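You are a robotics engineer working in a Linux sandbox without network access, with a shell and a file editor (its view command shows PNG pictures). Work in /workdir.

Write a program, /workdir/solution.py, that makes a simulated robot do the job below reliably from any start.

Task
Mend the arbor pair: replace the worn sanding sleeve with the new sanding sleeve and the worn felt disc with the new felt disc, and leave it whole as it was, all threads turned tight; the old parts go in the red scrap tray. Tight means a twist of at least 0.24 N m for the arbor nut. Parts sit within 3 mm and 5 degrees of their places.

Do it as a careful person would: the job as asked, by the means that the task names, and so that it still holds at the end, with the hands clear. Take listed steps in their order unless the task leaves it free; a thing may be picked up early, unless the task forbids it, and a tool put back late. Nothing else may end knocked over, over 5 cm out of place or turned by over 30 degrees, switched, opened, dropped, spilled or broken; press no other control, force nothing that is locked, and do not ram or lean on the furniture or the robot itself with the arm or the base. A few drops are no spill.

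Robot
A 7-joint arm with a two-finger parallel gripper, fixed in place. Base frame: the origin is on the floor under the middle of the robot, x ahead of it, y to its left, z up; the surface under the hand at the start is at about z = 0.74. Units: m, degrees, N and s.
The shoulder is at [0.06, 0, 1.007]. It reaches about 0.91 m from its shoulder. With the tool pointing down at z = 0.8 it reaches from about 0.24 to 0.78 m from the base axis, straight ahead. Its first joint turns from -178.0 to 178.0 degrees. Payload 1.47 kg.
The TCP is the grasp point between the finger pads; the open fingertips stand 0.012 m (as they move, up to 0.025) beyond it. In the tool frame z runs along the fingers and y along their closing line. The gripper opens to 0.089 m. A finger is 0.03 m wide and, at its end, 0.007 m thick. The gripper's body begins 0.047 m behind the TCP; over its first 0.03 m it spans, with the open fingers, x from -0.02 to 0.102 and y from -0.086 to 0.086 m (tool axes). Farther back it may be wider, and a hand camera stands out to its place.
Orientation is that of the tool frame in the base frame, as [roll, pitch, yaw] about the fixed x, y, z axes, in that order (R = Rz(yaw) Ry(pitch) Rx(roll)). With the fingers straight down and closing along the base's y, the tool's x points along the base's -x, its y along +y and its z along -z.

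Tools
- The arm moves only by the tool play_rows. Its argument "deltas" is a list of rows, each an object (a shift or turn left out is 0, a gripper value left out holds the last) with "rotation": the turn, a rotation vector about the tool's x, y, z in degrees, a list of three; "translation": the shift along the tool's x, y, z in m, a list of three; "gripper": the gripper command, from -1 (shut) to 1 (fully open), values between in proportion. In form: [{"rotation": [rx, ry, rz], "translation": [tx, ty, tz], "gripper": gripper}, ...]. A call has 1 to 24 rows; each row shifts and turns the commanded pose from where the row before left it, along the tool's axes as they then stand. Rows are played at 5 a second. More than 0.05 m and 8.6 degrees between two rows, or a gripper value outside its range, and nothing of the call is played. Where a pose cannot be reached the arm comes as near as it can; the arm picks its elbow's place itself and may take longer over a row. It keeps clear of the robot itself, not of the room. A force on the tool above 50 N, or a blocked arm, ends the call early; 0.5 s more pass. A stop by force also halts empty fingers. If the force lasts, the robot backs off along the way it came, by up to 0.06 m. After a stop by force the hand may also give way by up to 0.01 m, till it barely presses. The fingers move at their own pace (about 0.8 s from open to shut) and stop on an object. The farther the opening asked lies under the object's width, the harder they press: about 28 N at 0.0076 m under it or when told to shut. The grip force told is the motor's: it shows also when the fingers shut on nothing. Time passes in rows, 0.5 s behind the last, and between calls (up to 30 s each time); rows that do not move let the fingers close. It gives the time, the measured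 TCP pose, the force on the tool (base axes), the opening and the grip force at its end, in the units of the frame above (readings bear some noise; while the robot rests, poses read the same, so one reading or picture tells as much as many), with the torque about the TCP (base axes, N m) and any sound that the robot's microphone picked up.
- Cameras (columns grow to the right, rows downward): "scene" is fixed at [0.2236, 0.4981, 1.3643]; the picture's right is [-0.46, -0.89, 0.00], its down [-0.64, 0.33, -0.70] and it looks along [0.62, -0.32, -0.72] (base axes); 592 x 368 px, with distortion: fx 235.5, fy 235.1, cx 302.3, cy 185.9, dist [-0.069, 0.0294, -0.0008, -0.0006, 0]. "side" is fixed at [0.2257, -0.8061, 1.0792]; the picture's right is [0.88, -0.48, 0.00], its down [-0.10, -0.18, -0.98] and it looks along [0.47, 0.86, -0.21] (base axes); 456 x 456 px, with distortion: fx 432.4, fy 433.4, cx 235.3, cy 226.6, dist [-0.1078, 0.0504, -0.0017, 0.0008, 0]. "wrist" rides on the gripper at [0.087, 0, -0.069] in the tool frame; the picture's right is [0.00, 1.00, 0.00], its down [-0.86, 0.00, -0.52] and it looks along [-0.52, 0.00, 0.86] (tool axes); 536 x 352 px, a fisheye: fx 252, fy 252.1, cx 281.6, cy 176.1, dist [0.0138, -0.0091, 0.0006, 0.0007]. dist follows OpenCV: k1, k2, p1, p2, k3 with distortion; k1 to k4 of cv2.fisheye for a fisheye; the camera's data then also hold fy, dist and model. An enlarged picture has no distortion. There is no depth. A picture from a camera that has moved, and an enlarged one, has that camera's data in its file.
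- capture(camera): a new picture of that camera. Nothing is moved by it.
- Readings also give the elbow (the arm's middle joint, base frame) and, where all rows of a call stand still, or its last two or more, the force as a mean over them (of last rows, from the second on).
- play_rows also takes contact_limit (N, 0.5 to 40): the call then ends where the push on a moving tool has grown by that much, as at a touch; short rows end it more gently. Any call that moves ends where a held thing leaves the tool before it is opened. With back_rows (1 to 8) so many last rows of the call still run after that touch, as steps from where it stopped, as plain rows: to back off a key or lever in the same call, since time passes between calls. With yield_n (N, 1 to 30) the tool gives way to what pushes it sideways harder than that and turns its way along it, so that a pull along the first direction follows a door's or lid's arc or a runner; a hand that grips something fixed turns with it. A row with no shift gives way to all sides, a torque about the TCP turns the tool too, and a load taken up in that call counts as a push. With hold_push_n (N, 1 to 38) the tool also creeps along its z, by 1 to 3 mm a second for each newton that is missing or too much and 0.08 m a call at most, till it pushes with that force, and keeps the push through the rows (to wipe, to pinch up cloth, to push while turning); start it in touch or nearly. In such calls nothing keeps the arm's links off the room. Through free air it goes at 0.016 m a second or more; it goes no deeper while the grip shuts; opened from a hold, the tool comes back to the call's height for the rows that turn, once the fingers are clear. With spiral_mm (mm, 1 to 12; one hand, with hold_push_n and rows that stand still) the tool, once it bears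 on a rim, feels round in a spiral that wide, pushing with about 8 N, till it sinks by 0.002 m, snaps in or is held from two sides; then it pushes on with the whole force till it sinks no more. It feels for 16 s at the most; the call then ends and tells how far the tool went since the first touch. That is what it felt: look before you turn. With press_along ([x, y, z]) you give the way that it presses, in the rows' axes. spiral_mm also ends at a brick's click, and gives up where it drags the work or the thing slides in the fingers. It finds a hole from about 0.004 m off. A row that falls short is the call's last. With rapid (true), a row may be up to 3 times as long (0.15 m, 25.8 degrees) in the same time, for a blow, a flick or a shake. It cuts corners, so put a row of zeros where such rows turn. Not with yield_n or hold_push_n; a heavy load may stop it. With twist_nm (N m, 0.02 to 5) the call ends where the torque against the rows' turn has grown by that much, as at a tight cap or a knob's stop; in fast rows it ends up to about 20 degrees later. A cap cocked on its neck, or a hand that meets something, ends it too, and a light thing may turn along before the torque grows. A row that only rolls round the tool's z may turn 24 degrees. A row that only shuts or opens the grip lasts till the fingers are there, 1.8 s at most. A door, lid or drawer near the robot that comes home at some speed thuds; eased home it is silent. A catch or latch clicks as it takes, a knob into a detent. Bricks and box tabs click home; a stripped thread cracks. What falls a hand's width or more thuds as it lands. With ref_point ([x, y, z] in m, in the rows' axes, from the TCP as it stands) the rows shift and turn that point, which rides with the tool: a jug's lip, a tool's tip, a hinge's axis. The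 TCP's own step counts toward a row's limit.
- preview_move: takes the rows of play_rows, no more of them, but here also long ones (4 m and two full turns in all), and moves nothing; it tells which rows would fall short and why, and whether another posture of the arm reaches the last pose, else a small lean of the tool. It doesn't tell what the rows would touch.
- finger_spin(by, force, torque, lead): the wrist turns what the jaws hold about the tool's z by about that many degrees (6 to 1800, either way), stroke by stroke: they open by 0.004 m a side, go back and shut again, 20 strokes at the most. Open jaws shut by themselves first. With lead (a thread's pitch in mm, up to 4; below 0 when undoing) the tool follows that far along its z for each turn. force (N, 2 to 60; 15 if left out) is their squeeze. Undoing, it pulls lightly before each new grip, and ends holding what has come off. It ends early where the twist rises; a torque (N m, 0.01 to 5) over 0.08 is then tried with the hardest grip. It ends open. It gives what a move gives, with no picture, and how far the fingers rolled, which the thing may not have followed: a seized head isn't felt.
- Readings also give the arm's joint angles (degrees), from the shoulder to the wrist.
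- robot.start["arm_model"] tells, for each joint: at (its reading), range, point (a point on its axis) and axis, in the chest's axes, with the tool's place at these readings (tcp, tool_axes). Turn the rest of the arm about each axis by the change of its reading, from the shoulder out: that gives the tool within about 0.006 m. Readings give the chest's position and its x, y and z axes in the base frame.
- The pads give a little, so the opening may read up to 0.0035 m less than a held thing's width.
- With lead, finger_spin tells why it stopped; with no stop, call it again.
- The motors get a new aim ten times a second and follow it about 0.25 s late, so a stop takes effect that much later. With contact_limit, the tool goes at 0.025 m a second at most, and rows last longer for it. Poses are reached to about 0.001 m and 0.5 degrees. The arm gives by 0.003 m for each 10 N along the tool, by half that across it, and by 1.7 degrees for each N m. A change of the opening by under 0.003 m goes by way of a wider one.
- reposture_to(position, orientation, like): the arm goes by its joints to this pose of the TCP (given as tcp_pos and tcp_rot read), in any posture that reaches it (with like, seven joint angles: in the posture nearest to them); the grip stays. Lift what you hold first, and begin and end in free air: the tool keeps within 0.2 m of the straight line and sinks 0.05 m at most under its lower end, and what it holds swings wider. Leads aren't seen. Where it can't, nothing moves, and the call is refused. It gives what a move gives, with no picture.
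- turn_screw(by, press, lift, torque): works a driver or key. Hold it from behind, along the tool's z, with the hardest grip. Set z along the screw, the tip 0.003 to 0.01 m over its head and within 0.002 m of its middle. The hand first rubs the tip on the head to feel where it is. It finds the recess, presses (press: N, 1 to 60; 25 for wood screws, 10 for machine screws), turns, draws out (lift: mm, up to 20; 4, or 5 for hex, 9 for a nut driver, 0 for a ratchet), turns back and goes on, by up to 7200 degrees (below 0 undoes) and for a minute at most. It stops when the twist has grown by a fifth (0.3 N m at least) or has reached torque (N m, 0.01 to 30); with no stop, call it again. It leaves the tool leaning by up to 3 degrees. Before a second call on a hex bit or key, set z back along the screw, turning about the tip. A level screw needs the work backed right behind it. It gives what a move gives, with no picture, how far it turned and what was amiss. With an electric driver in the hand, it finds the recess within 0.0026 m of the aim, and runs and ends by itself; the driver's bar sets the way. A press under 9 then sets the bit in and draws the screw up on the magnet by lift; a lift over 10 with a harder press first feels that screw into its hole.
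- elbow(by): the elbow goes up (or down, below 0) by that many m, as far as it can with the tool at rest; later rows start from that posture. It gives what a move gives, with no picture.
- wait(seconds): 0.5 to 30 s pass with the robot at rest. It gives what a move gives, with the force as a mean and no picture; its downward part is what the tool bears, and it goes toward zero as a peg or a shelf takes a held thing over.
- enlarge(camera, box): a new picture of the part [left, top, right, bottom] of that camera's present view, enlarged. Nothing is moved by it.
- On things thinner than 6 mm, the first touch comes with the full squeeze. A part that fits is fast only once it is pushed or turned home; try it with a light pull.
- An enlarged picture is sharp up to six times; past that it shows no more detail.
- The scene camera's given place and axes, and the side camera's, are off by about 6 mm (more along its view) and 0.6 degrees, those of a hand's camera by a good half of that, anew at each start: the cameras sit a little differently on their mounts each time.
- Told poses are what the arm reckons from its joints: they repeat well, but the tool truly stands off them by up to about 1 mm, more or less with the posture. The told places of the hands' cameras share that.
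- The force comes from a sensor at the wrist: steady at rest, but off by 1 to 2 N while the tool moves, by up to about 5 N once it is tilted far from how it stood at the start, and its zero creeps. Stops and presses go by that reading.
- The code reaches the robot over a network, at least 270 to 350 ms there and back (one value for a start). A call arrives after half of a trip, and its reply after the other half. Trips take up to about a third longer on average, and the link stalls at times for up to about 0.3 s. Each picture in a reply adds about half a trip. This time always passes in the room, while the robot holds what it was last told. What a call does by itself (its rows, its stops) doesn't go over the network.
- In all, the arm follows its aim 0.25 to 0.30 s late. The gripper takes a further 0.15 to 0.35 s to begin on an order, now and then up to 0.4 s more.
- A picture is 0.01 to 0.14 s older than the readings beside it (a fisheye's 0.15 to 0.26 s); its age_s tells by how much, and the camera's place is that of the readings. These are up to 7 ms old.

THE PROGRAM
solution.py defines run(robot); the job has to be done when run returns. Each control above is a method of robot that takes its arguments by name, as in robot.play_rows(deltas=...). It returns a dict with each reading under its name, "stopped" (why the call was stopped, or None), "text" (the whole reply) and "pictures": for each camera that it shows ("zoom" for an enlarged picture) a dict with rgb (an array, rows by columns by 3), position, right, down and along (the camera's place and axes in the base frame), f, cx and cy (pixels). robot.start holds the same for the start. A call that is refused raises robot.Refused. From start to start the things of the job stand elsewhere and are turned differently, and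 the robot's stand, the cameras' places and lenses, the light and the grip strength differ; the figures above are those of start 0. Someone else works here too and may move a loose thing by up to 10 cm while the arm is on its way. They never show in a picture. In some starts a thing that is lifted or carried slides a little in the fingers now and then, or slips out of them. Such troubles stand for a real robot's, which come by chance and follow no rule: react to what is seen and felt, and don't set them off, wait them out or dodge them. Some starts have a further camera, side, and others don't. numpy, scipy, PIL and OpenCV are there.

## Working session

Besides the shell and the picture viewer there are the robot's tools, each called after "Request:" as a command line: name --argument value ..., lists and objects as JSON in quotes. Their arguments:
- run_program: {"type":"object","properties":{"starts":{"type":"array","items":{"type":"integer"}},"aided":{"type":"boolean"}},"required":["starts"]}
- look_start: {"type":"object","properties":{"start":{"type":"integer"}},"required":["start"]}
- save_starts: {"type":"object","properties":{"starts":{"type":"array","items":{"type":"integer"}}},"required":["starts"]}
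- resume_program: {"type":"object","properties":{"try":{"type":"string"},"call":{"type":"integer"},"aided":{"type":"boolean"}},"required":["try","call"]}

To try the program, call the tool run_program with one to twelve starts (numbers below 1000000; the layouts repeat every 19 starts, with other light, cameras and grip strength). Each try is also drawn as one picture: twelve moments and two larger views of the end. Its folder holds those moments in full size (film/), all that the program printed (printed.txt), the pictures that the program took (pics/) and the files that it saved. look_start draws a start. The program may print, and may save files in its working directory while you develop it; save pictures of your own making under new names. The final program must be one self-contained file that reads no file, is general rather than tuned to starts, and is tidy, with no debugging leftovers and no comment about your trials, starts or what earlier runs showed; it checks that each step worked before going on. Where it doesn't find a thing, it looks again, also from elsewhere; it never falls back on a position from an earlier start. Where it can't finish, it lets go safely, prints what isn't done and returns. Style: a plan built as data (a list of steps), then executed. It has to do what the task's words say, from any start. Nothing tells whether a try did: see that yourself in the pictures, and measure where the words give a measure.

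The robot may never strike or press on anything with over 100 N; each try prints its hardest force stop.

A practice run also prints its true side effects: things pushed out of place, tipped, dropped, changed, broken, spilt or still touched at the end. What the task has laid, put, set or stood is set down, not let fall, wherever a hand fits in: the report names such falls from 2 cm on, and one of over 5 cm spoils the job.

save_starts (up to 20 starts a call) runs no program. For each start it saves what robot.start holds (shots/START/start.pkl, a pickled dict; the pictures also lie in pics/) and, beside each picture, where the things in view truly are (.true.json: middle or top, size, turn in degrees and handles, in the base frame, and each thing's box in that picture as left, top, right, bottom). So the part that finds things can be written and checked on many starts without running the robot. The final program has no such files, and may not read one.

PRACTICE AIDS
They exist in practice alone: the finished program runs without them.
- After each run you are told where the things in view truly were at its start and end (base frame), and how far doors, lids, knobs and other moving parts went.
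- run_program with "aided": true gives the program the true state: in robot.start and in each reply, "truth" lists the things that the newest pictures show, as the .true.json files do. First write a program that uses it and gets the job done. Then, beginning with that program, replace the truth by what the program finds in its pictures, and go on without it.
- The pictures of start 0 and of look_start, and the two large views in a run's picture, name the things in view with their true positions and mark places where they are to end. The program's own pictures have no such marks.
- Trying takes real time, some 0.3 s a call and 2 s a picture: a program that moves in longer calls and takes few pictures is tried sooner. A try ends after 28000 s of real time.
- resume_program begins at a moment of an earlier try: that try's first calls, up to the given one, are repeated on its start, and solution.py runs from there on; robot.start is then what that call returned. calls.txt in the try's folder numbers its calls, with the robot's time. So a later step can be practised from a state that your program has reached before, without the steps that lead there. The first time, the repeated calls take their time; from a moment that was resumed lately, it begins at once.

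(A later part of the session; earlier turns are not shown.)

```bash
cd /workdir; for s in 4 7 15; do echo == $s; grep -n "> fit" runs/012_start$s/ev.txt | head -2; done; awk '/> fit/{f=1} f' runs/012_start7/ev.txt | head -75 | cut -c1-250
```

```text
== 4
202: 136  302.6 > fit  new sanding sleeve
== 7
239: 157  351.3 > fit  new sanding sleeve
== 15
202: 136  303.4 > fit  new sanding sleeve
 157  351.3 > fit  new sanding sleeve
 157  351.3  > take new sanding sleeve
 157  351.3   CHOOSE [ 562.5 -436.6  783.2] turn 150 pitch 0.0 room 16.3
 158  355.5   . play 13   [ 562.9 -437.   834. ] [-180.0, -0.1, -71.1] F [-0.4, 0.2, 0.1] Tz -0.01 w 0.064 0.0 q7 41.7  
 158  355.5   > inspect new sanding sleeve
 159  355.5    . enlarge {'box': [198, 84, 368, 254]}
 159  355.5   INSPECT new sanding sleeve True [0.86] [ 570.6 -432.1  759.1] slant 0.0 err [-0.4 -0.1  0.1] tilt 0
 159  355.5   CHOOSE [ 570.6 -432.1  783.2] turn 70 pitch 0.0 room 14.9
 160  359.9   . play 14   [ 571.  -432.8  833.1] [180.0, 0.1, -150.3] F [-0.5, -0.1, -0.2] Tz -0.01 w 0.064 0.0 q7 115.5  
 160  359.9   > inspect new sanding sleeve
 161  359.9    . enlarge {'box': [198, 84, 368, 254]}
 161  359.9   INSPECT new sanding sleeve True [0.87] [ 570.3 -431.9  759.1] slant 0.0 err [-0.7  0.1  0.1] tilt 0
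 161  359.9   CHOOSE [ 570.3 -431.9  783.2] turn 70 pitch 0.0 room 14.8
 161  359.9   > reach_round new sanding sleeve 
 162  362.5    . play 5   [ 570.2 -431.7  811.9] [180.0, 0.1, -150.3] F [-0.4, 0.1, -0.3] Tz 0.0 w 0.064 0.0 q7 115.6  
 163  365.6    . play 11 {'contact_limit': 6}  [ 570.1 -431.8  783.5] [180.0, 0.1, -150.3] F [-0.4, 0.0, 0.2] Tz -0.01 w 0.064 0.0 q7 116.6  
 164  368.0   . play 1  g-1.00 [ 570.2 -431.8  784. ] [-179.9, 0.1, -150.3] F [-0.3, 0.1, 0.5] Tz 0.0 w 0.0483 26.0 q7 116.6  
 164  368.0   > lift
 165  370.9    . play 10 {'contact_limit': 10}  [ 569.9 -432.1  814.2] [180.0, 0.1, -150.3] F [-0.4, 0.1, -0.3] Tz -0.01 w 0.0483 26.0 q7 116.1  
 165  370.9  > slide_on  
 166  373.6   . play 9   [ 452.2 -481.1  905.1] [179.9, -0.2, -135.0] F [-0.4, -0.2, 0.2] Tz -0.01 w 0.0483 25.4 q7 90.4  
 166  373.6   > look_in_hand
 167  373.6    . enlarge {'box': [186, 121, 380, 315]}
 167  373.6   INHAND new sanding sleeve True [0.61, 0.81] was [-0.  -0.  24.9] fits [-0.8  0.3 25. ] [-2.   0.3 27.4] tilts [0.1, 1.2] true [-0.   0.2 25.1] 0
 168  376.2   . play 4   [ 450.8 -482.7  900.7] [179.8, -0.2, -135.0] F [-0.6, -0.1, -0.2] Tz 0.0 w 0.0483 25.7 q7 90.3  
 169  379.6   . play 12 {'contact_limit': 3.5}  [ 450.7 -481.9  858.2] [-180.0, 0.3, -135.0] F [-0.6, -0.3, -0.1] Tz -0.01 w 0.0483 25.7 q7 90.3  
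 170  382.6   . play 10 {'contact_limit': 3.5}  [ 451.  -482.   849.2] [-180.0, 0.3, -135.0] F [-0.4, 0.5, 0.0] Tz -0.02 w 0.0483 25.6 q7 90.4  
 171  384.2   . play 9 {'contact_limit': 3.5}  [ 451.6 -481.3  842.1] [-179.9, 0.4, -134.9] F [3.0, -1.8, -5.2] Tz -0.04 w 0.0481 24.3 q7 90.4 STOP stopped in row 4: the force on the tool changed by as much as was asked; the commanded pose now lies o
 172  385.8   . play 15 {'contact_limit': 2.5}  [ 451.9 -481.2  842.4] [-180.0, 0.1, -134.9] F [1.5, 1.3, -0.7] Tz -0.03 w 0.0481 24.5 q7 90.6 STOP stopped in row 3: the force on the tool changed by as much as was asked; the commanded pose now lies o
 173  396.6   . play 3 {'hold_push_n': 5, 'spiral_mm': 5}  [ 451.5 -480.   837.3] [-178.1, -0.6, -135.2] F [1.0, 0.9, -0.4] Tz -0.01 w 0.0481 25.4 q7 91.0 STOP stopped in row 3: it sank and bears again, or is held from two sides; the commanded pose i
 174  409.1   . play 3 {'hold_push_n': 5, 'spiral_mm': 5}  [ 451.2 -479.8  832.7] [-177.9, -0.4, -135.4] F [1.4, -0.3, 0.5] Tz 0.0 w 0.0483 25.2 q7 90.6 STOP stopped in row 3: it sank and bears again, or is held from two sides; the commanded pose is 
 175  426.6   . play 3 {'hold_push_n': 5, 'spiral_mm': 5}  [ 452.1 -480.1  825.9] [-179.2, -1.3, -135.1] F [4.4, -1.9, 0.3] Tz -0.09 w 0.0481 24.6 q7 90.3  
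 176  431.3   . play 19 {'contact_limit': 20}  [ 449.6 -479.2  903. ] [-179.9, -1.7, -135.0] F [-0.1, -0.2, -0.2] Tz -0.01 w 0.0481 24.5 q7 88.9  
 177  433.1   . play 4   [ 450.4 -482.3  906.2] [179.7, -0.3, -135.0] F [-0.6, -0.1, 0.1] Tz -0.02 w 0.0481 24.2 q7 87.7  
 177  433.1   > look_in_hand
 178  433.1    . enlarge {'box': [189, 123, 377, 311]}
 178  433.1   INHAND new sanding sleeve True [0.82, 0.82] was [-2.   0.  27.4] fits [-3.   0.1 27.2] [-2.8  0.1 26.9] tilts [0.6, 0.6] true [-0.8 -0.3 25.2] 1
 179  435.6   . play 4   [ 449.7 -482.7  900. ] [179.7, -0.3, -135.0] F [-0.4, 0.0, -0.1] Tz -0.01 w 0.0481 24.7 q7 87.7  
 180  439.0   . play 12 {'contact_limit': 3.5}  [ 449.2 -482.7  856.9] [179.9, 0.2, -135.0] F [0.3, -0.2, 0.2] Tz -0.01 w 0.0481 24.7 q7 87.5  
 181  441.7   . play 9 {'contact_limit': 3.5}  [ 449.8 -483.   848.4] [180.0, 0.2, -135.0] F [0.5, -0.2, 0.8] Tz -0.03 w 0.0481 24.5 q7 87.5  
 182  443.3   . play 9 {'contact_limit': 3.5}  [ 450.5 -482.7  846.8] [180.0, 0.2, -135.0] F [1.0, 0.1, 0.9] Tz 0.0 w 0.0481 24.7 q7 88.2 STOP stopped in row 3: the force on the tool changed by as much as was asked; the commanded pose now lies on the
 183  445.1   . play 17 {'contact_limit': 2.5}  [ 450.3 -482.9  847. ] [180.0, 0.3, -135.0] F [0.8, 0.3, 0.7] Tz -0.01 w 0.0481 24.5 q7 88.1 STOP stopped in row 4: the force on the tool changed by as much as was asked; the commanded pose now lies on 
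 184  453.7   . play 3 {'hold_push_n': 5, 'spiral_mm': 5}  [ 450.7 -481.6  843.6] [-178.8, 0.2, -134.6] F [-0.1, -0.1, 0.5] Tz -0.04 w 0.0481 24.9 q7 87.5 STOP stopped in row 3: it sank and bears again, or is held from two sides; the commanded pose i
 185  471.2   . play 3 {'hold_push_n': 5, 'spiral_mm': 5}  [ 451.7 -481.6  835.1] [-179.9, -0.5, -133.3] F [10.3, -8.5, -0.6] Tz -0.08 w 0.0481 24.6 q7 86.3  
 186  482.1   . play 3 {'hold_push_n': 5, 'spiral_mm': 5}  [ 453.6 -482.3  830.3] [177.1, -1.2, -131.3] F [-0.9, -0.4, 0.6] Tz -0.03 w 0.0489 27.9 q7 84.8 STOP stopped in row 3: it sank and bears again, or is held from two sides; the commanded pose i
 187  486.6   . play 18 {'contact_limit': 20}  [ 453.8 -482.7  905.6] [179.7, -1.2, -131.3] F [-0.2, 0.0, -0.2] Tz -0.01 w 0.0481 24.8 q7 83.7  
 187  486.6  > set_down  
 187  486.6   CHOOSE [ 257.2 -479.2  786.6] turn 90 pitch 0.0 room 20.0
 188  489.8   . play 11   [ 256.4 -479.4  818.2] [180.0, 0.1, -157.1] F [0.0, 0.3, -0.5] Tz -0.01 w 0.0481 24.3 q7 88.8  
 189  491.5   . play 4   [ 257.7 -478.9  819.2] [180.0, 0.1, -157.1] F [0.0, 0.3, -0.4] Tz -0.01 w 0.0481 24.8 q7 89.0  
 190  494.5   . play 10 {'contact_limit': 3.5}  [ 257.7 -479.1  794.5] [179.9, 0.1, -157.1] F [0.0, 0.1, -0.3] Tz -0.01 w 0.0481 25.1 q7 88.8  
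 191  497.4   . play 17 {'contact_limit': 3.5}  [ 257.8 -479.2  785.1] [179.9, 0.1, -157.1] F [-0.3, 0.1, 0.1] Tz 0.0 w 0.0481 24.6 q7 88.7 STOP stopped in row 10: the force on the tool changed by as much as was asked; the commanded pose now lies on 
 192  499.3   . play 14 {'contact_limit': 2.5}  [ 257.9 -479.5  785. ] [-180.0, 0.0, -157.3] F [-0.3, 0.1, 0.6] Tz -0.01 w 0.0481 24.6 q7 89.0 STOP stopped in row 4: the force on the tool changed by as much as was asked; the commanded pose now lies o
 193  500.9   . play 1  g0.44 [ 257.5 -478.8  785.2] [-180.0, 0.0, -157.3] F [-0.1, -0.1, 0.2] Tz -0.01 w 0.064 0.0 q7 89.0  
 194  503.1   . play 6   [ 258.  -478.8  821.1] [-180.0, 0.0, -157.3] F [0.1, 0.0, 0.1] Tz -0.01 w 0.064 0.1 q7 89.0  
 195  505.0  . play 1  g0.49 [ 258.  -478.8  820.8] [-180.0, 0.0, -157.3] F [0.2, -0.2, 0.0] Tz -0.01 w 0.0659 0.0 q7 89.0  
 195  505.0  > take new sanding sleeve
 195  505.0   CHOOSE [ 260.7 -478.3  783.2] turn 90 pitch 0.0 room 21.6
 196  506.8   . play 4   [ 260.1 -478.3  833. ] [-180.0, 0.0, -157.3] F [0.0, 0.4, -0.1] Tz 0.0 w 0.0659 0.0 q7 89.2  
 196  506.8   > inspect new sanding sleeve
 197  506.8    . enlarge {'box': [197, 85, 367, 255]}
 197  506.8   INSPECT new sanding sleeve True [0.84] [ 257.9 -478.2  759.1] slant 0.0 err [-0.1 -0.2  0.1] tilt 0
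 197  506.8   CHOOSE [ 257.9 -478.2  783.2] turn 90 pitch 0.0 room 24.1
 197  506.8   > reach_round new sanding sleeve 
 198  509.5    . play 5   [ 257.8 -478.   812. ] [-180.0, 0.0, -157.7] F [-0.6, 0.6, -0.5] Tz 0.0 w 0.0659 0.0 q7 89.2  
 199  512.6    . play 11 {'contact_limit': 6}  [ 257.5 -477.8  783.6] [-180.0, 0.0, -157.8] F [-0.2, 0.0, -0.2] Tz 0.0 w 0.0659 0.0 q7 88.9  
 200  514.8   . play 1  g-1.00 [ 257.7 -478.1  784.1] [-179.9, 0.0, -157.7] F [-0.3, 0.7, 2.5] Tz 0.01 w 0.0481 27.5 q7 88.9  
 200  514.8   > lift
 201  517.7    . play 10 {'contact_limit': 10}  [ 257.5 -477.8  813.2] [180.0, 0.0, -157.7] F [-0.6, 0.1, -0.4] Tz -0.01 w 0.0475 27.1 q7 89.0  
 201  517.7  > slide_on  
 202  520.9   . play 11   [ 452.8 -480.7  904.5] [-179.9, 0.1, -134.9] F [-0.4, 0.5, -0.5] Tz 0.0 w 0.0475 27.2 q7 85.6  
 202  520.9   > look_in_hand
 203  520.9    . enlarge {'box': [186, 121, 380, 315]}
 203  520.9   INHAND new sanding sleeve True [0.7, 0.81] was [-0.1 -0.  25. ] fits [-1.5  0.5 25. ] [-2.2  0.4 26.6] tilts [0.8, 1.6] true [ 0.1 -0.3 24.5] 0
 204  523.5   . play 4   [ 449.9 -482.1  900.1] [-179.9, 0.1, -135.0] F [0.1, 0.2, 0.0] Tz 0.0 w 0.0475 26.7 q7 85.4  
```

```bash
cd /workdir; for s in 0 2 3 4 5 7 15 17; do echo == $s; grep "g-1.00" runs/012_start$s/ev.txt | awk '{for(i=1;i<=NF;i++) if($i=="w") printf "%s/%s ", $(i+1), $(i+2)}' | tr ' ' '\n' | awk -F/ '$1>0.04 && $1<0.06' | tr '\n' ' '; echo; done
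```

```text
== 0
0.05/27.4 0.0483/26.9 0.049/27.6 0.05/28.2 0.05/27.8 0.0581/27.2 0.0581/27.7 0.0581/27.6 0.0568/27.5 0.0581/28.0 0.05/27.2 
== 2
0.0499/27.9 0.0484/26.8 0.0484/26.7 0.0484/27.1 0.0499/27.5 0.0499/27.2 0.058/27.9 0.058/28.0 0.0572/28.1 0.058/27.4 0.0499/27.4 
== 3
0.05/27.6 0.0481/25.9 0.0488/27.1 0.05/28.0 0.05/27.9 0.0581/27.5 0.0581/27.5 0.057/27.4 0.057/27.2 0.0581/27.9 0.05/28.0 
== 4
0.0499/27.5 0.0489/27.4 0.0484/26.9 0.0481/27.3 0.0473/27.6 0.0468/27.4 0.0463/27.5 0.0463/26.7 0.046/27.3 
== 5
0.05/27.6 0.0479/27.0 0.0486/26.2 0.05/28.1 0.05/27.8 0.0581/28.1 0.0581/27.9 0.0567/27.3 0.0567/27.7 0.05/27.7 
== 7
0.05/27.4 0.0481/25.7 0.0483/26.0 0.0481/27.5 0.0467/27.3 0.0464/28.0 0.0459/27.2 0.0459/27.6 0.0456/27.3 
== 15
0.05/27.8 0.049/27.4 0.049/27.3 0.0483/27.3 0.0476/27.7 0.0473/27.2 0.0473/27.5 0.0469/26.1 
== 17
0.05/27.3 0.0488/27.3 0.0488/26.8 0.0488/27.1 0.05/27.7 0.05/27.4 0.058/27.9 0.058/28.0 0.0576/27.7 0.058/28.0 0.05/27.4 
```

```bash
cd /workdir; ls runs/012_start7/ runs/012_start7/pics | head -100; cat runs/012_start7/printed.txt; grep -n "SND" runs/012_start{4,7,15}/ev.txt | cut -c1-300 | head; cat dev/mont.py
```

```text
runs/012_start7/:
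calls.txt
ev.txt
film
film.png
inn.txt
meta.pkl
pics
printed.txt
solution.py

runs/012_start7/pics:
000_scene.json
000_scene.png
000_side.json
000_side.png
000_wrist.json
000_wrist.png
006_wrist.json
006_wrist.png
008_wrist.json
008_wrist.png
011_wrist.json
011_wrist.png
013_wrist.json
013_wrist.png
016_wrist.json
016_wrist.png
019_zoom.json
019_zoom.png
021_zoom.json
021_zoom.png
024_zoom.json
024_zoom.png
026_zoom.json
026_zoom.png
029_zoom.json
029_zoom.png
032_zoom.json
032_zoom.png
044_zoom.json
044_zoom.png
123_zoom.json
123_zoom.png
126_zoom.json
126_zoom.png
136_wrist.json
136_wrist.png
140_zoom.json
140_zoom.png
142_zoom.json
142_zoom.png
155_zoom.json
155_zoom.png
159_zoom.json
159_zoom.png
172_zoom.json
172_zoom.png
175_zoom.json
175_zoom.png
183_wrist.json
183_wrist.png
184_zoom.json
184_zoom.png
193_zoom.json
193_zoom.png
195_zoom.json
195_zoom.png
197_zoom.json
197_zoom.png
204_zoom.json
204_zoom.png
217_zoom.json
217_zoom.png
238_zoom.json
238_zoom.png
245_zoom.json
245_zoom.png
258_zoom.json
258_zoom.png
279_zoom.json
279_zoom.png
286_zoom.json
286_zoom.png
298_zoom.json
298_zoom.png
319_zoom.json
319_zoom.png
325_zoom.json
325_zoom.png
339_zoom.json
339_zoom.png
360_zoom.json
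360_zoom.png
362_zoom.json
362_zoom.png
368_zoom.json
368_zoom.png
381_zoom.json
381_zoom.png
Trying again: the brass spacer slipped out of the fingers.
Trying again: the new sanding sleeve needs a new grip.
Trying again: the new sanding sleeve needs a new grip.
Trying again: the new sanding sleeve needs a new grip.
Trying again: the new sanding sleeve needs a new grip.
Trying again: the new sanding sleeve needs a new grip.
Trying again: the new sanding sleeve needs a new grip.
Trying again: the new sanding sleeve needs a new grip.
Stopping: the new sanding sleeve could not be put in its place. Not done: fit the new sanding sleeve (sand arbor); fit the flange (sand arbor); fit the brass spacer (sand arbor); screw on the arbor nut (sand arbor); tighten the arbor nut (sand arbor); lay aside the arbor nut (buff arbor); lay aside the flange (buff arbor); lay aside the waxed felt disc (buff arbor); lay aside the brass spacer (buff arbor); scrap the worn felt disc (buff arbor); fit the new felt disc (buff arbor); fit the brass spacer (buff arbor); fit the waxed felt disc (buff arbor); fit the flange (buff arbor); screw on the arbor nut (buff arbor); tighten the arbor nut (buff arbor).
import sys,cv2,numpy as np
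out=sys.argv[1]; cols=int(sys.argv[2]); size=int(sys.argv[3]); fs=sys.argv[4:]
ims=[]
for f in fs:
    i=cv2.imread(f); s=size/i.shape[1]
    i=cv2.resize(i,None,fx=s,fy=s,interpolation=cv2.INTER_CUBIC if s>1 else cv2.INTER_AREA)
    cv2.putText(i,f.split('/')[-1][:-4],(4,14),0,0.45,(0,255,255),1); ims.append(i)
rows=[]
for k in range(0,len(ims),cols):
    sub=ims[k:k+cols]; h=max(i.shape[0] for i in sub)
    row=np.zeros((h,size*cols,3),np.uint8)
    for j,i in enumerate(sub): row[:i.shape[0],j*size:j*size+i.shape[1]]=i[:,:size]
    rows.append(row)
cv2.imwrite(out,np.vstack(rows))
```

```bash
cd /workdir; cat shots/7/pics/*wrist*.true.json 2>/dev/null | head -c 100; python3 - <<'E'
import json,glob
for f in glob.glob('/workdir/shots/7/**/*scene*.true.json',recursive=True):
    d=json.load(open(f))
    th=d['things'] if isinstance(d,dict) else d
    for t in th:
        if 'sleeve' in t['name'] or 'drum' in t['name']: print(t)
    print([t['name'] for t in th])
E
```

```text
{"time_s": 0.0, "things": [{"name": "new sanding sleeve", "centre": [0.571, -0.432, 0.759], "size": {'name': 'new sanding sleeve', 'centre': [0.571, -0.432, 0.759], 'size': [0.05, 0.05, 0.038], 'yaw': -81.0, 'tilt': 0, 'foot_top_z': [0.74, 0.778], 'box': [462, 296, 495, 322]}
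{'name': 'worn sanding sleeve', 'centre': [0.452, -0.481, 0.787], 'size': [0.05, 0.05, 0.038], 'yaw': -135.0, 'tilt': 0, 'foot_top_z': [0.768, 0.806], 'box': [414, 295, 437, 321]}
['new sanding sleeve', 'new felt disc', 'waxed felt disc', 'flange', 'brass spacer', 'flange', 'brass spacer', 'arbor nut', 'arbor nut', 'worn sanding sleeve', 'worn felt disc', 'arbor scrap']
```

```bash
cd /workdir; P=runs/012_start7/pics; python3 dev/mont.py dev/m.png 4 380 $P/195_zoom.png $P/197_zoom.png $P/204_zoom.png $P/217_zoom.png $P/238_zoom.png $P/245_zoom.png $P/279_zoom.png $P/286_zoom.png $P/319_zoom.png $P/360_zoom.png $P/368_zoom.png $P/381_zoom.png
```

```text
(no output)
```

View /workdir/dev/m.png

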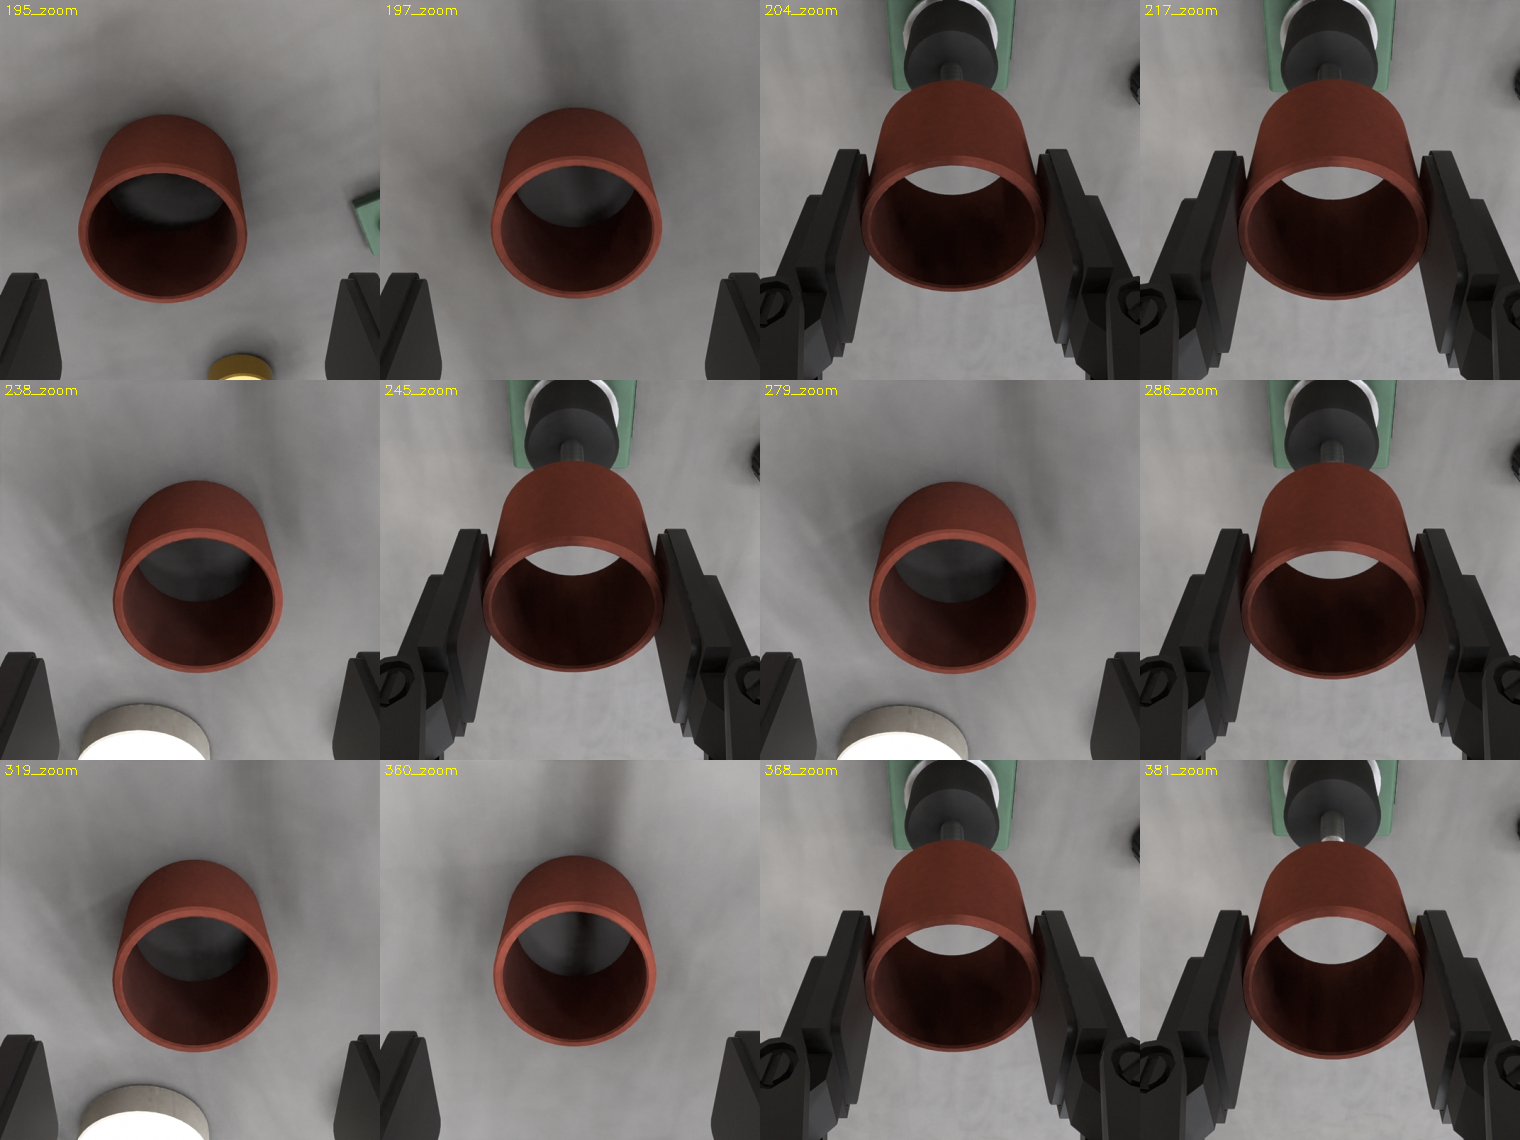

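```bash
cd /workdir; cat dev/src/b_vision.py; cat dev/vt.py
```

```text
# ---------------------------------------------------------------------------------- pictures

class View:
    """A picture of the hand camera, with the hand's pose and the mount's measured error."""

    def __init__(self, picture, tcp, tool, opening, mount, grey):
        self.picture, self.rgb = picture, picture["rgb"].astype(np.float32)
        self.tcp, self.tool, self.opening, self.grey = tcp, tool, opening, grey
        self.focal = np.array([picture["f"], picture.get("fy", picture["f"])])
        self.centre = np.array([picture["cx"], picture["cy"]])
        self.fisheye = picture["dist"][:4] if picture.get("model") == "fisheye" else None
        self.tensors = {}
        self.remount(mount)

    def remount(self, mount):
        """Correct the camera's told place by a shift and a turn (radians) in the tool frame."""
        told = np.array([self.picture[key] for key in ("right", "down", "along")], float).T
        self.axes = Rotation.from_rotvec(self.tool @ mount[3:]).as_matrix() @ told
        self.eye = np.array(self.picture["position"], float) + self.tool @ mount[:3]

    def project(self, points):
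        q = (points - self.eye) @ self.axes
        if self.fisheye is None:
            scale = 1 / np.maximum(q[..., 2], 1e-3)
        else:
            off = np.maximum(np.hypot(q[..., 0], q[..., 1]), 1e-9)
            angle = np.arctan2(off, q[..., 2])
            scale = angle * np.polyval([*self.fisheye[::-1], 1], angle ** 2) / off
        return q[..., :2] * scale[..., None] * self.focal + self.centre

    def pixel_size(self, point):
        """What one pixel spans at that point."""
        ray = point - self.eye
        depth = ray @ self.axes[:, 2] if self.fisheye is None else np.linalg.norm(ray)
        return max(depth, 0.03) / self.focal[0]

    def sees(self, points, pixels):
        """Which points lie in the picture and are not hidden by the hand."""
        size = np.array(self.rgb.shape[1::-1])
        seen = np.all((pixels > 2) & (pixels < size - 3), -1)
        if self.fisheye is not None:
            seen &= np.linalg.norm(pixels - self.centre, axis=-1) < 1.04 * self.focal[0]
        eye = (self.eye - self.tcp) @ self.tool
        ray = (points - self.eye) @ self.tool
        for x in (0.016, 0.0, -0.016):
            share = (x - eye[0]) / np.minimum(ray[..., 0], -1e-6)
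            y, z = eye[1] + share * ray[..., 1], eye[2] + share * ray[..., 2]
            outward = np.abs(y) - self.opening / 2
            depth = tip_length(self.opening) + 0.002 - z
            finger = (depth > 0) & (outward > -0.001) & (outward < 0.013 + 0.5 * depth)
            seen &= ~((share < 1) & (finger | (z < -0.036)))
        return seen

    @staticmethod
    def sample(image, pixels):
        flat = pixels.reshape(-1, 2).astype(np.float32)
        padded = np.vstack([flat, np.zeros((-len(flat) % 1024, 2), np.float32)]).reshape(-1, 1024, 2)
        values = cv2.remap(image, padded, None, cv2.INTER_LINEAR, borderMode=cv2.BORDER_REPLICATE)
        return values.reshape(-1, 3)[:len(flat)].reshape(*pixels.shape[:-1], 3)

    def tints(self, points):
        """The colours at these points divided by the table's grey, and which points are in sight."""
        pixels = self.project(points)
        return self.sample(self.rgb, pixels) / self.grey, self.sees(points, pixels)

    def edge_strength(self, pixels, normals, blur):
        """How much the colour steps across (and not along) a line through each pixel."""
        if blur not in self.tensors:
            smooth = cv2.GaussianBlur(np.log(self.rgb + 25), (0, 0), blur)
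            gx, gy = (2.5 * blur * g for g in np.gradient(smooth, axis=(1, 0)))
            self.tensors[blur] = np.dstack([g.sum(2) for g in (gx * gx, gx * gy, gy * gy)]).astype(np.float32)
        xx, xy, yy = np.moveaxis(self.sample(self.tensors[blur], pixels), -1, 0)
        nx, ny = normals[..., 0], normals[..., 1]
        across = np.maximum(xx * nx * nx + 2 * xy * nx * ny + yy * ny * ny, 0)
        along = np.maximum(xx + yy - across, 0)
        return np.maximum(np.sqrt(across) - 1.5 * np.sqrt(along), 0)

    def trace(self, points, tangents):
        """A contour in the picture: its pixels, their normals, and which are in sight."""
        pixels = self.project(points)
        along = unit(self.project(points + 1e-4 * tangents) - pixels)
        return pixels, along[..., ::-1] * [1, -1], self.sees(points, pixels)


def has_colour(tint, colour):
    """Which of the tints are of the named colour."""
    r, g, b = tint[..., 0], tint[..., 1], tint[..., 2]
    high, low = tint.max(-1), tint.min(-1)
    plain = high < 1.3 * low + 0.05
    if colour == "green":
        return (g > 1.15 * r) & (g > 1.05 * b) & (g > 0.3)
    if colour == "red":
        return (r > 1.45 * g) & (r > 1.45 * b) & (g < 1.35 * b + 0.05) & (r > 0.25)
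    if colour == "yellow":
        return (r > 1.5 * b) & (g > 1.3 * b) & (r > 0.6) & (r > g)
    limits = {"white": (1.3, 9), "pale": (0.7, 9), "dull": (0.4, 1.7), "table": (0.66, 1.24),
              "black": (0, 0.88)}[colour]
    if colour == "table":
        plain = high < 1.17 * low
    return plain & (low > limits[0]) & (high < limits[1])


def ring_contour(shape, centres, axes, eye, squash=np.eye(3)):
    """Points and tangents (n, m, 3) of the edges that a ring-shaped part shows to the eye."""
    sight = eye - centres
    axes = axes * np.where((sight * axes).sum(-1, keepdims=True) < 0, -1, 1)
    sideways = sight - (sight * axes).sum(-1, keepdims=True) * axes
    near = unit(sideways + 1e-9 * np.array([1.0, 0.7, 0.0]))[:, None]
    across, axes = np.cross(axes[:, None], near), axes[:, None]
    limb = np.arccos(np.clip(shape.radius / np.linalg.norm(sideways, axis=-1).clip(1e-6), 0, 0.98))
    limb = limb[:, None]
    rim, top = shape.radius - 0.4 * shape.bevel, shape.height / 2 - 0.4 * shape.bevel
    full = np.linspace(0, 2 * np.pi, 48, endpoint=False)[None]
    flank = np.linspace(-0.7, 0.7, max(2, round(shape.height / 0.005)))[None] * top
    edges = [(rim, full, top, True), (shape.bore, full[:, ::2], shape.height / 2, True),
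             (rim, limb * np.linspace(-0.95, 0.95, 20), -top + (0.003 if shape is NUT else 0), True),
             (shape.radius, limb, flank, False), (shape.radius, -limb, flank, False)]
    points, tangents = [], []
    for radius, angle, height, curved in edges:
        cos, sin = np.cos(angle)[..., None], np.sin(angle)[..., None]
        radial = radius * (cos * near + sin * across) @ squash
        spot = centres[:, None] + radial + np.asarray(height)[..., None] * axes
        points.append(spot)
        tangents.append(np.broadcast_to(cos * across - sin * near if curved else axes, spot.shape))
    return np.concatenate(points, 1), np.concatenate(tangents, 1)


def contour_score(view, contour, tolerance):
    """For each pose of a contour, the share of it (0 to 1) that runs along edges in the picture."""
    points, tangents = contour
    pixels, normals, seen = view.trace(points, tangents)
    blur = max(0.7, round(tolerance / view.pixel_size(points.reshape(-1, 3).mean(0)), 1))
    strength = view.edge_strength(pixels, normals, blur)
    found = seen * strength / (strength + 0.08)
    return found.sum(1) / np.maximum(seen.sum(1), 0.75 * seen.shape[1])


def refine(view, contour_of, start, spread, reach=0.002):
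    """Pull a contour's parameters onto the picture's edges; spread is how far each may be off."""
    start, spread = np.array(start, float), np.array(spread, float)
    change = np.zeros(len(start))
    trials = np.vstack([np.zeros(len(start)), 0.01 * np.eye(len(start))])
    for window in reach * np.array([1, 1, 0.6, 0.6, 0.4, 0.4, 0.3]):
        points, tangents = contour_of(start + spread * (change + trials))
        pixels, normals, seen = view.trace(points, tangents)
        size = view.pixel_size(points[0].mean(0))
        offsets = np.linspace(-1, 1, 41) * max(2 * window / size, 2.5)
        probes = pixels[0][:, None] + offsets[:, None] * normals[0][:, None]
        strength = view.edge_strength(probes, normals[0][:, None], max(0.8, round(0.0002 / size, 1)))
        peak = np.zeros_like(strength)
        peak[:, 1:-1] = (strength[:, 1:-1] >= strength[:, :-2]) & (strength[:, 1:-1] > strength[:, 2:])
        merit = peak * strength / (strength + 0.25) * np.exp(-2 * (offsets / offsets[-1]) ** 2)
        miss = offsets[merit.argmax(1)]
        noise = max(0.0004 / size, 0.6)
        weight = seen[0] * merit.max(1) / noise ** 2 / (1 + (2 * miss / offsets[-1]) ** 2)
        slopes = ((pixels[1:] - pixels[0]) * normals[0]).sum(-1).T / 0.01
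        normal = slopes.T @ (slopes * weight[:, None]) + np.eye(len(start))
        change += np.linalg.solve(normal, slopes.T @ (weight * miss) - change)
    return start + spread * change


Fit = namedtuple("Fit", "centre axis score")


def rate(view, part, centres, axes, tolerance, squash=np.eye(3)):
    """How well (0 to 1) each pose of the part agrees with the picture, in outline and in colour."""
    shape, scores = part.shape, []
    for i in range(0, len(centres), 1500):
        middle, along = centres[i:i + 1500], axes[i:i + 1500]
        points, tangents = ring_contour(shape, middle, along, view.eye, squash)
        face = (points[:, 0:48:4] + points[:, 48:72:2]) / 2
        flank = (points[:, [46, 47, 0, 1, 2]] + points[:, [79, 80, 81, 83, 84]]) / 2
        tints, seen = view.tints(np.concatenate([face, flank], 1))
        share = (has_colour(tints, part.colour) & seen).sum(1) / np.maximum(seen.sum(1), 1) if part.colour else 1
        scores.append(contour_score(view, (points, tangents), tolerance) * np.minimum(0.3 + 2 * share, 1))
    return np.concatenate(scores)


def fit_part(view, part, centres, axes, step, shift, lean=(0, 0), frame=np.eye(3), squash=np.eye(3)):
    """The best of some poses (step apart), refined by about shift (3) and lean (2) in that frame."""
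    def poses(params):
        turn = Rotation.from_rotvec(np.radians(params[:, 3:]) @ frame[:, :2].T)
        return centres[best] + params[:, :3] @ frame.T, turn.apply(axes[best])

    axes = np.broadcast_to(axes, centres.shape).copy()
    best = rate(view, part, centres, axes, 0.6 * step, squash).argmax()
    params = refine(view, lambda p: ring_contour(part.shape, *poses(p), view.eye, squash), np.zeros(5),
                    [*shift, *lean], max(step, 0.0012))
    centre, axis = poses(params[None])
    return Fit(centre[0], axis[0], float(rate(view, part, centre, axis, 0.0004, squash)[0]))


def fit_upright(view, part, centre, reach, step=0.001, rise=0.0):
    """A part that stands upright within reach of the given centre."""
    return fit_part(view, part, centre + grid(reach, step), UP, step, (0.003, 0.003, rise))


def fit_tumbled(view, part, centres, floor=None):
    """A part in any attitude, near one of the centres; with a floor, it rests at that height."""
    angles = np.radians(combinations([12, 28, 48, 70, 90], range(0, 360, 24)))
    axes = np.c_[np.sin(angles[:, :1]) * np.c_[np.cos(angles[:, 1]), np.sin(angles[:, 1])], np.cos(angles[:, 0])]
    centres, axes = np.repeat(centres, len(axes), 0), np.tile(axes, (len(centres), 1))
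    if floor is not None:
        centres[:, 2] = floor + half_extent(part.shape, axes)
    best = rate(view, part, centres, axes, 0.0025).argmax()
    frame = np.linalg.svd(axes[best][None])[2][::-1].T
    leans = Rotation.from_rotvec(grid(0.22, 0.07) @ frame.T).apply(axes[best])
    shifts = grid(0.0045, 0.0015)
    return fit_part(view, part, np.repeat(centres[best] + shifts, len(leans), 0), np.tile(leans, (len(shifts), 1)),
                    0.002, (0.003, 0.003, 0.003), (5, 5), frame)


def fit_loose(view, part, xy, floor, reach, step=0.001):
    """A part that rests on a floor near xy: upright if that suits the picture, else in any attitude."""
    centre = at_height(xy, floor + part.shape.height / 2)
    fit = fit_upright(view, part, centre, reach, step)
    if fit.score < 0.68:
        tumbled = fit_tumbled(view, part, centre + grid(reach, 0.004), floor)
        if tumbled.score > fit.score + 0.08:
            return tumbled
    return fit


import sys,json,pickle,glob,time
for f in ('a_head','b_vision','c_survey'): exec(open(f'/workdir/dev/src/{f}.py').read())
def pic_of(png):
    p=json.load(open(png[:-4]+'.json')); p['rgb']=cv2.imread(png)[...,::-1].copy(); return p
def view_of(p,opening,mount=np.zeros(6),grey=np.array([146.,144,141])):
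    A=np.array([p['right'],p['down'],p['along']],float).T
    M=np.array([[0,1,0],[-0.856,0,-0.517],[-0.517,0,0.856]]).T
    R=A@M.T; t=np.array(p['position'])-R@[0.0868,0,-0.0686]
    return View(p,t,R,opening,mount,grey)
def draw(view,contours,scale=1,txt=''):
    im=np.ascontiguousarray(view.rgb[...,::-1]).astype(np.uint8); im=cv2.resize(im,None,fx=scale,fy=scale,interpolation=cv2.INTER_CUBIC)
    for c in contours:
        px,n,s=view.trace(*c)
        for q,ok in zip(px[0],s[0]): cv2.circle(im,tuple(int(round(((v+.5)*scale-.5)*8)) for v in q),10,(0,255,0) if ok else (0,0,255),-1,cv2.LINE_AA,3)
    cv2.putText(im,txt,(4,16),0,0.5,(0,255,255),1); return im
def ring(view,shape,f): return ring_contour(shape,f.centre[None],f.axis[None],view.eye)
def sheet(ims,cols,size,out='/workdir/dev/m.png'):
    ims=[cv2.resize(i,(size,int(size*i.shape[0]/i.shape[1])),interpolation=cv2.INTER_AREA) for i in ims]; rows=[]
    for k in range(0,len(ims),cols):
        sub=ims[k:k+cols]; row=np.zeros((max(i.shape[0] for i in sub),size*cols,3),np.uint8)
        for j,i in enumerate(sub): row[:i.shape[0],j*size:(j+1)*size]=i
        rows.append(row)
    cv2.imwrite(out,np.vstack(rows))
np.set_printoptions(suppress=True,precision=2,linewidth=160)
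```

```bash
cd /workdir; grep -h INHAND runs/012_start*/ev.txt | sed 's/^ *[0-9]* *[0-9.]* *INHAND //' | sort | cut -c1-170 | awk 'NR%2==0' | head -70
```

```text
arbor nut True [0.7, 0.72] was [-0.4  0.  20.2] fits [-0.8  0.5 20.2] [-1.4  0.5 20.8] tilts [0.2, -0.1] true [-0.8 -0.3 20.3] 0
arbor nut True [0.72, 0.72] was [ 0.   0.  20.1] fits [-0.4  0.4 20.1] [-0.9  0.4 20.7] tilts [0.1, -0.3] true [-0.7  0.5 20.2] 0
arbor nut True [0.74, 0.74] was [ 0.6 -0.  20.6] fits [ 1.   1.1 20.7] [ 0.3  1.1 21.3] tilts [0.0, -0.4] true [ 0.4  0.3 20.9] 0
arbor nut True [0.74, 0.74] was [-0.2 -0.  20.3] fits [-0.6  0.3 20.3] [-0.6  0.3 20.3] tilts [-0.5, -0.8] true [-0.4  0.5 20.2] 1
arbor nut True [0.75, 0.76] was [ 0.2 -0.  20.3] fits [ 0.4  0.2 20.3] [-0.1  0.2 20.8] tilts [-0.3, -0.7] true [ 0.4  0.2 21. ] 1
brass spacer True [0.76, 0.76] was [-0.2  0.  20.3] fits [-0.2  0.5 20.4] [-1.1  0.6 21.5] tilts [2.1, 2.5] true [-0.3 -0.  20.5] 0
brass spacer True [0.76, 0.77] was [-0.2  0.  21.1] fits [-1.2  0.5 21.1] [-1.7  0.5 21.7] tilts [1.8, 2.1] true [-1.8 -0.3 20.4] 0
brass spacer True [0.78, 0.78] was [-0.1 -0.  20.9] fits [-1.  -0.2 20.9] [-1.2 -0.2 21.1] tilts [1.7, 2.2] true [-1.2 -0.6 19.7] 0
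brass spacer True [0.79, 0.79] was [ 0.1  0.  20.2] fits [-1.3 -0.3 20.2] [-1.1 -0.4 20. ] tilts [1.4, 2.0] true [-1.3 -1.1 18.6] 0
brass spacer True [0.82, 0.83] was [-0.5  0.  20.7] fits [-0.4  0.1 20.7] [-0.8  0.2 21.2] tilts [1.6, 1.7] true [-0.2 -0.1 21.2] 0
flange True [0.68, 0.68] was [ 0.6  0.  21.1] fits [ 0.6  0.3 21.1] [-2.5  0.2 24.3] tilts [2.0, -0.0] true [-0.9 -0.2 22. ] 0
flange True [0.69, 0.72] was [ 0.6  0.  20.9] fits [-0.   0.1 21. ] [-1.   0.4 22. ] tilts [0.8, 0.0] true [ 0.5  0.5 21.2] 0
flange True [0.71, 0.7] was [ 0.1  0.  21.3] fits [ 0.3  0.6 21.4] [-2.1  0.3 24.1] tilts [0.1, -2.4] true [-0.5 -0.2 21.3] 0
flange True [0.73, 0.75] was [ 0.1 -0.  21.4] fits [-0.2 -0.2 21.4] [-1.7  0.4 23. ] tilts [1.3, 0.2] true [-0.4 -0.4 20.5] 0
flange True [0.76, 0.75] was [ 0.2  0.  20.4] fits [-1.6  0.1 20.5] [-2.1  0.2 21.1] tilts [0.4, -0.6] true [-0.7 -0.6 20.1] 0
new felt disc True [0.69, 0.7] was [ 0.1 -0.  19.5] fits [-0.2  0.4 19.6] [-1.1  0.3 20.6] tilts [-0.1, -0.8] true [-0.8  0.3 19.3] 0
new felt disc True [0.7, 0.71] was [ 0.3  0.  19.8] fits [-0.7  0.8 19.9] [-1.7  0.6 21. ] tilts [0.1, -0.8] true [-0.2  0.3 19.3] 0
new sanding sleeve True [0.5, 0.71] was [-2.   0.  26.8] fits [-0.4 -0.2 26.8] [-1.6  0.  26.4] tilts [1.5, 12.8] true [ 0.8  0.1 25.7] 8
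new sanding sleeve True [0.5, 0.79] was [-1.7  0.  26.9] fits [ 1.7  0.2 26.9] [-1.4  0.3 34. ] tilts [-0.7, 2.6] true [-0.1  0.2 32.9] 1
new sanding sleeve True [0.6, 0.75] was [ 0.7  0.  24.9] fits [-1.   0.3 24.9] [-1.3  0.2 27.3] tilts [0.7, 3.1] true [ 0.8 -0.2 24.8] 0
new sanding sleeve True [0.61, 0.81] was [-0.  -0.  24.5] fits [-0.8 -0.2 24.6] [-2.  -0.1 27. ] tilts [-0.4, 0.6] true [-0.3 -0.3 25.4] 0
new sanding sleeve True [0.63, 0.79] was [-0.  -0.  24.9] fits [-1.4 -0.3 25. ] [-2.1 -0.4 26.8] tilts [0.0, 1.0] true [-1.9 -0.2 25.2] 0
new sanding sleeve True [0.65, 0.77] was [-1.   0.  24.7] fits [-3.  -0.8 24.7] [ 0.   0.3 21.8] tilts [0.0, -0.0] true [ 2.3 -0.2 19.9] 3
new sanding sleeve True [0.67, 0.8] was [ 0.1  0.  24.6] fits [-0.5  0.5 24.7] [-1.7  0.5 26.9] tilts [-0.6, 0.4] true [-0.3  0.6 25.6] 0
new sanding sleeve True [0.69, 0.78] was [-1.3  0.  27.3] fits [-2.6  0.1 27.3] [-2.5  0.1 27.9] tilts [2.7, -1.7] true [-0.1 -0.2 24.9] 8
new sanding sleeve True [0.7, 0.81] was [ 0.1  0.  23.8] fits [-0.7  0.1 24.1] [-1.9  0.2 25.6] tilts [0.5, 0.5] true [-1.8  0.7 24.8] 1
new sanding sleeve True [0.73, 0.75] was [-0.1 -0.  24.6] fits [-1.8  0.3 24.6] [ 0.4  0.5 22.7] tilts [0.5, 1.7] true [ 1.7  0.5 21.5] 0
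new sanding sleeve True [0.74, 0.74] was [-3.8  0.  26.6] fits [-3.6  0.2 26.6] [-3.8  0.1 26.8] tilts [3.0, 2.9] true [-1.1 -0.2 24.1] 0
new sanding sleeve True [0.75, 0.75] was [-0.2  0.  25. ] fits [-1.4  0.2 24.9] [ 0.5  0.4 23.2] tilts [0.8, 1.9] true [ 2.3  0.2 23.1] 0
new sanding sleeve True [0.76, 0.78] was [ 0.   0.  21.8] fits [-0.3  0.3 21.7] [-0.7  0.2 22. ] tilts [0.2, -0.2] true [ 2.5  0.3 19.8] 3
new sanding sleeve True [0.76, 0.79] was [ 0.6  0.  25.1] fits [ 0.5 -0.2 25.3] [-0.3 -0.1 26.1] tilts [0.5, 0.3] true [-0.1 -0.9 23.9] 0
new sanding sleeve True [0.77, 0.73] was [-2.2  0.  24.5] fits [-1.9  0.2 24.4] [-0.1  0.1 22.8] tilts [1.6, 2.7] true [ 2.2 -0.3 20.7] 0
new sanding sleeve True [0.77, 0.8] was [ 0.4  0.  24.7] fits [ 0.3  0.4 25. ] [-0.4  0.6 25.8] tilts [0.0, -0.1] true [ 0.2 -0.1 24.7] 0
new sanding sleeve True [0.78, 0.76] was [-1.4  0.  24.9] fits [-1.6  0.3 24.8] [-0.1  0.3 23.5] tilts [1.1, 1.9] true [ 1.8  0.1 22.6] 0
new sanding sleeve True [0.79, 0.81] was [-2.2  0.  26.6] fits [-2.5  0.1 26.7] [-3.   0.  27.2] tilts [1.1, 0.8] true [-0.7  0.1 24.5] 1
new sanding sleeve True [0.79, 0.8] was [-2.1 -0.  26.8] fits [-1.8 -0.2 26.9] [-1.9 -0.2 27. ] tilts [2.2, 2.2] true [-0.7 -0.3 24.8] 2
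new sanding sleeve True [0.8, 0.79] was [-0.7  0.  26.3] fits [-0.6  0.5 26.4] [-0.7  0.5 26.5] tilts [2.1, 2.3] true [ 1.   0.1 26. ] 2
new sanding sleeve True [0.82, 0.82] was [-2.   0.  27.4] fits [-3.   0.1 27.2] [-2.8  0.1 26.9] tilts [0.6, 0.6] true [-0.8 -0.3 25.2] 1
waxed felt disc True [0.75, 0.79] was [-0.3  0.  20. ] fits [ 0.5  0.8 20.2] [-0.7  0.7 21.4] tilts [0.1, -0.9] true [-0.3 -0.2 20. ] 0
waxed felt disc True [0.8, 0.82] was [ 0.2 -0.  19.7] fits [ 0.   0.7 19.8] [-0.8  0.8 20.7] tilts [-0.5, -1.1] true [-1.  -0.4 20.2] 0
worn felt disc True [0.74, 0.74] was [ 0.5 -0.  19.9] fits [ 0.3  0.2 20. ] [-0.7  0.2 21.1] tilts [-0.1, -1.0] true [ 0.  -0.1 20.7] 0
worn felt disc True [0.74, 0.77] was [ 0.3  0.  19.7] fits [-0.3  0.2 19.8] [-0.9  0.2 20.4] tilts [-0.3, -0.8] true [-1.6  0.3 19.1] 0
worn felt disc True [0.78, 0.78] was [ 0.1  0.  19.6] fits [ 0.1  0.2 19.7] [-0.8  0.1 20.7] tilts [0.3, -0.5] true [ 0.4 -0.2 19.3] 0
worn sanding sleeve True [0.57, 0.71] was [-0.7  0.  24.5] fits [-2.4  0.4 24.5] [-3.9  0.1 27.2] tilts [0.4, 1.4] true [-1.8  0.2 24.9] 0
worn sanding sleeve True [0.63, 0.69] was [-0.6 -0.  24.7] fits [-2.1  0.1 24.9] [-3.3 -0.1 26.6] tilts [0.5, 0.7] true [-1.2  0.3 24.2] 0
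worn sanding sleeve True [0.64, 0.73] was [-0.4 -0.  24.6] fits [-0.9 -0.3 24.8] [-2.5 -0.3 27.3] tilts [-0.1, 0.4] true [-1.8  0.  24.6] 0
worn sanding sleeve True [0.65, 0.74] was [ 0.4  0.  24.7] fits [-0.5  0.5 24.8] [-1.7  0.3 26.5] tilts [0.5, 0.7] true [ 0.5 -0.4 24. ] 0
```

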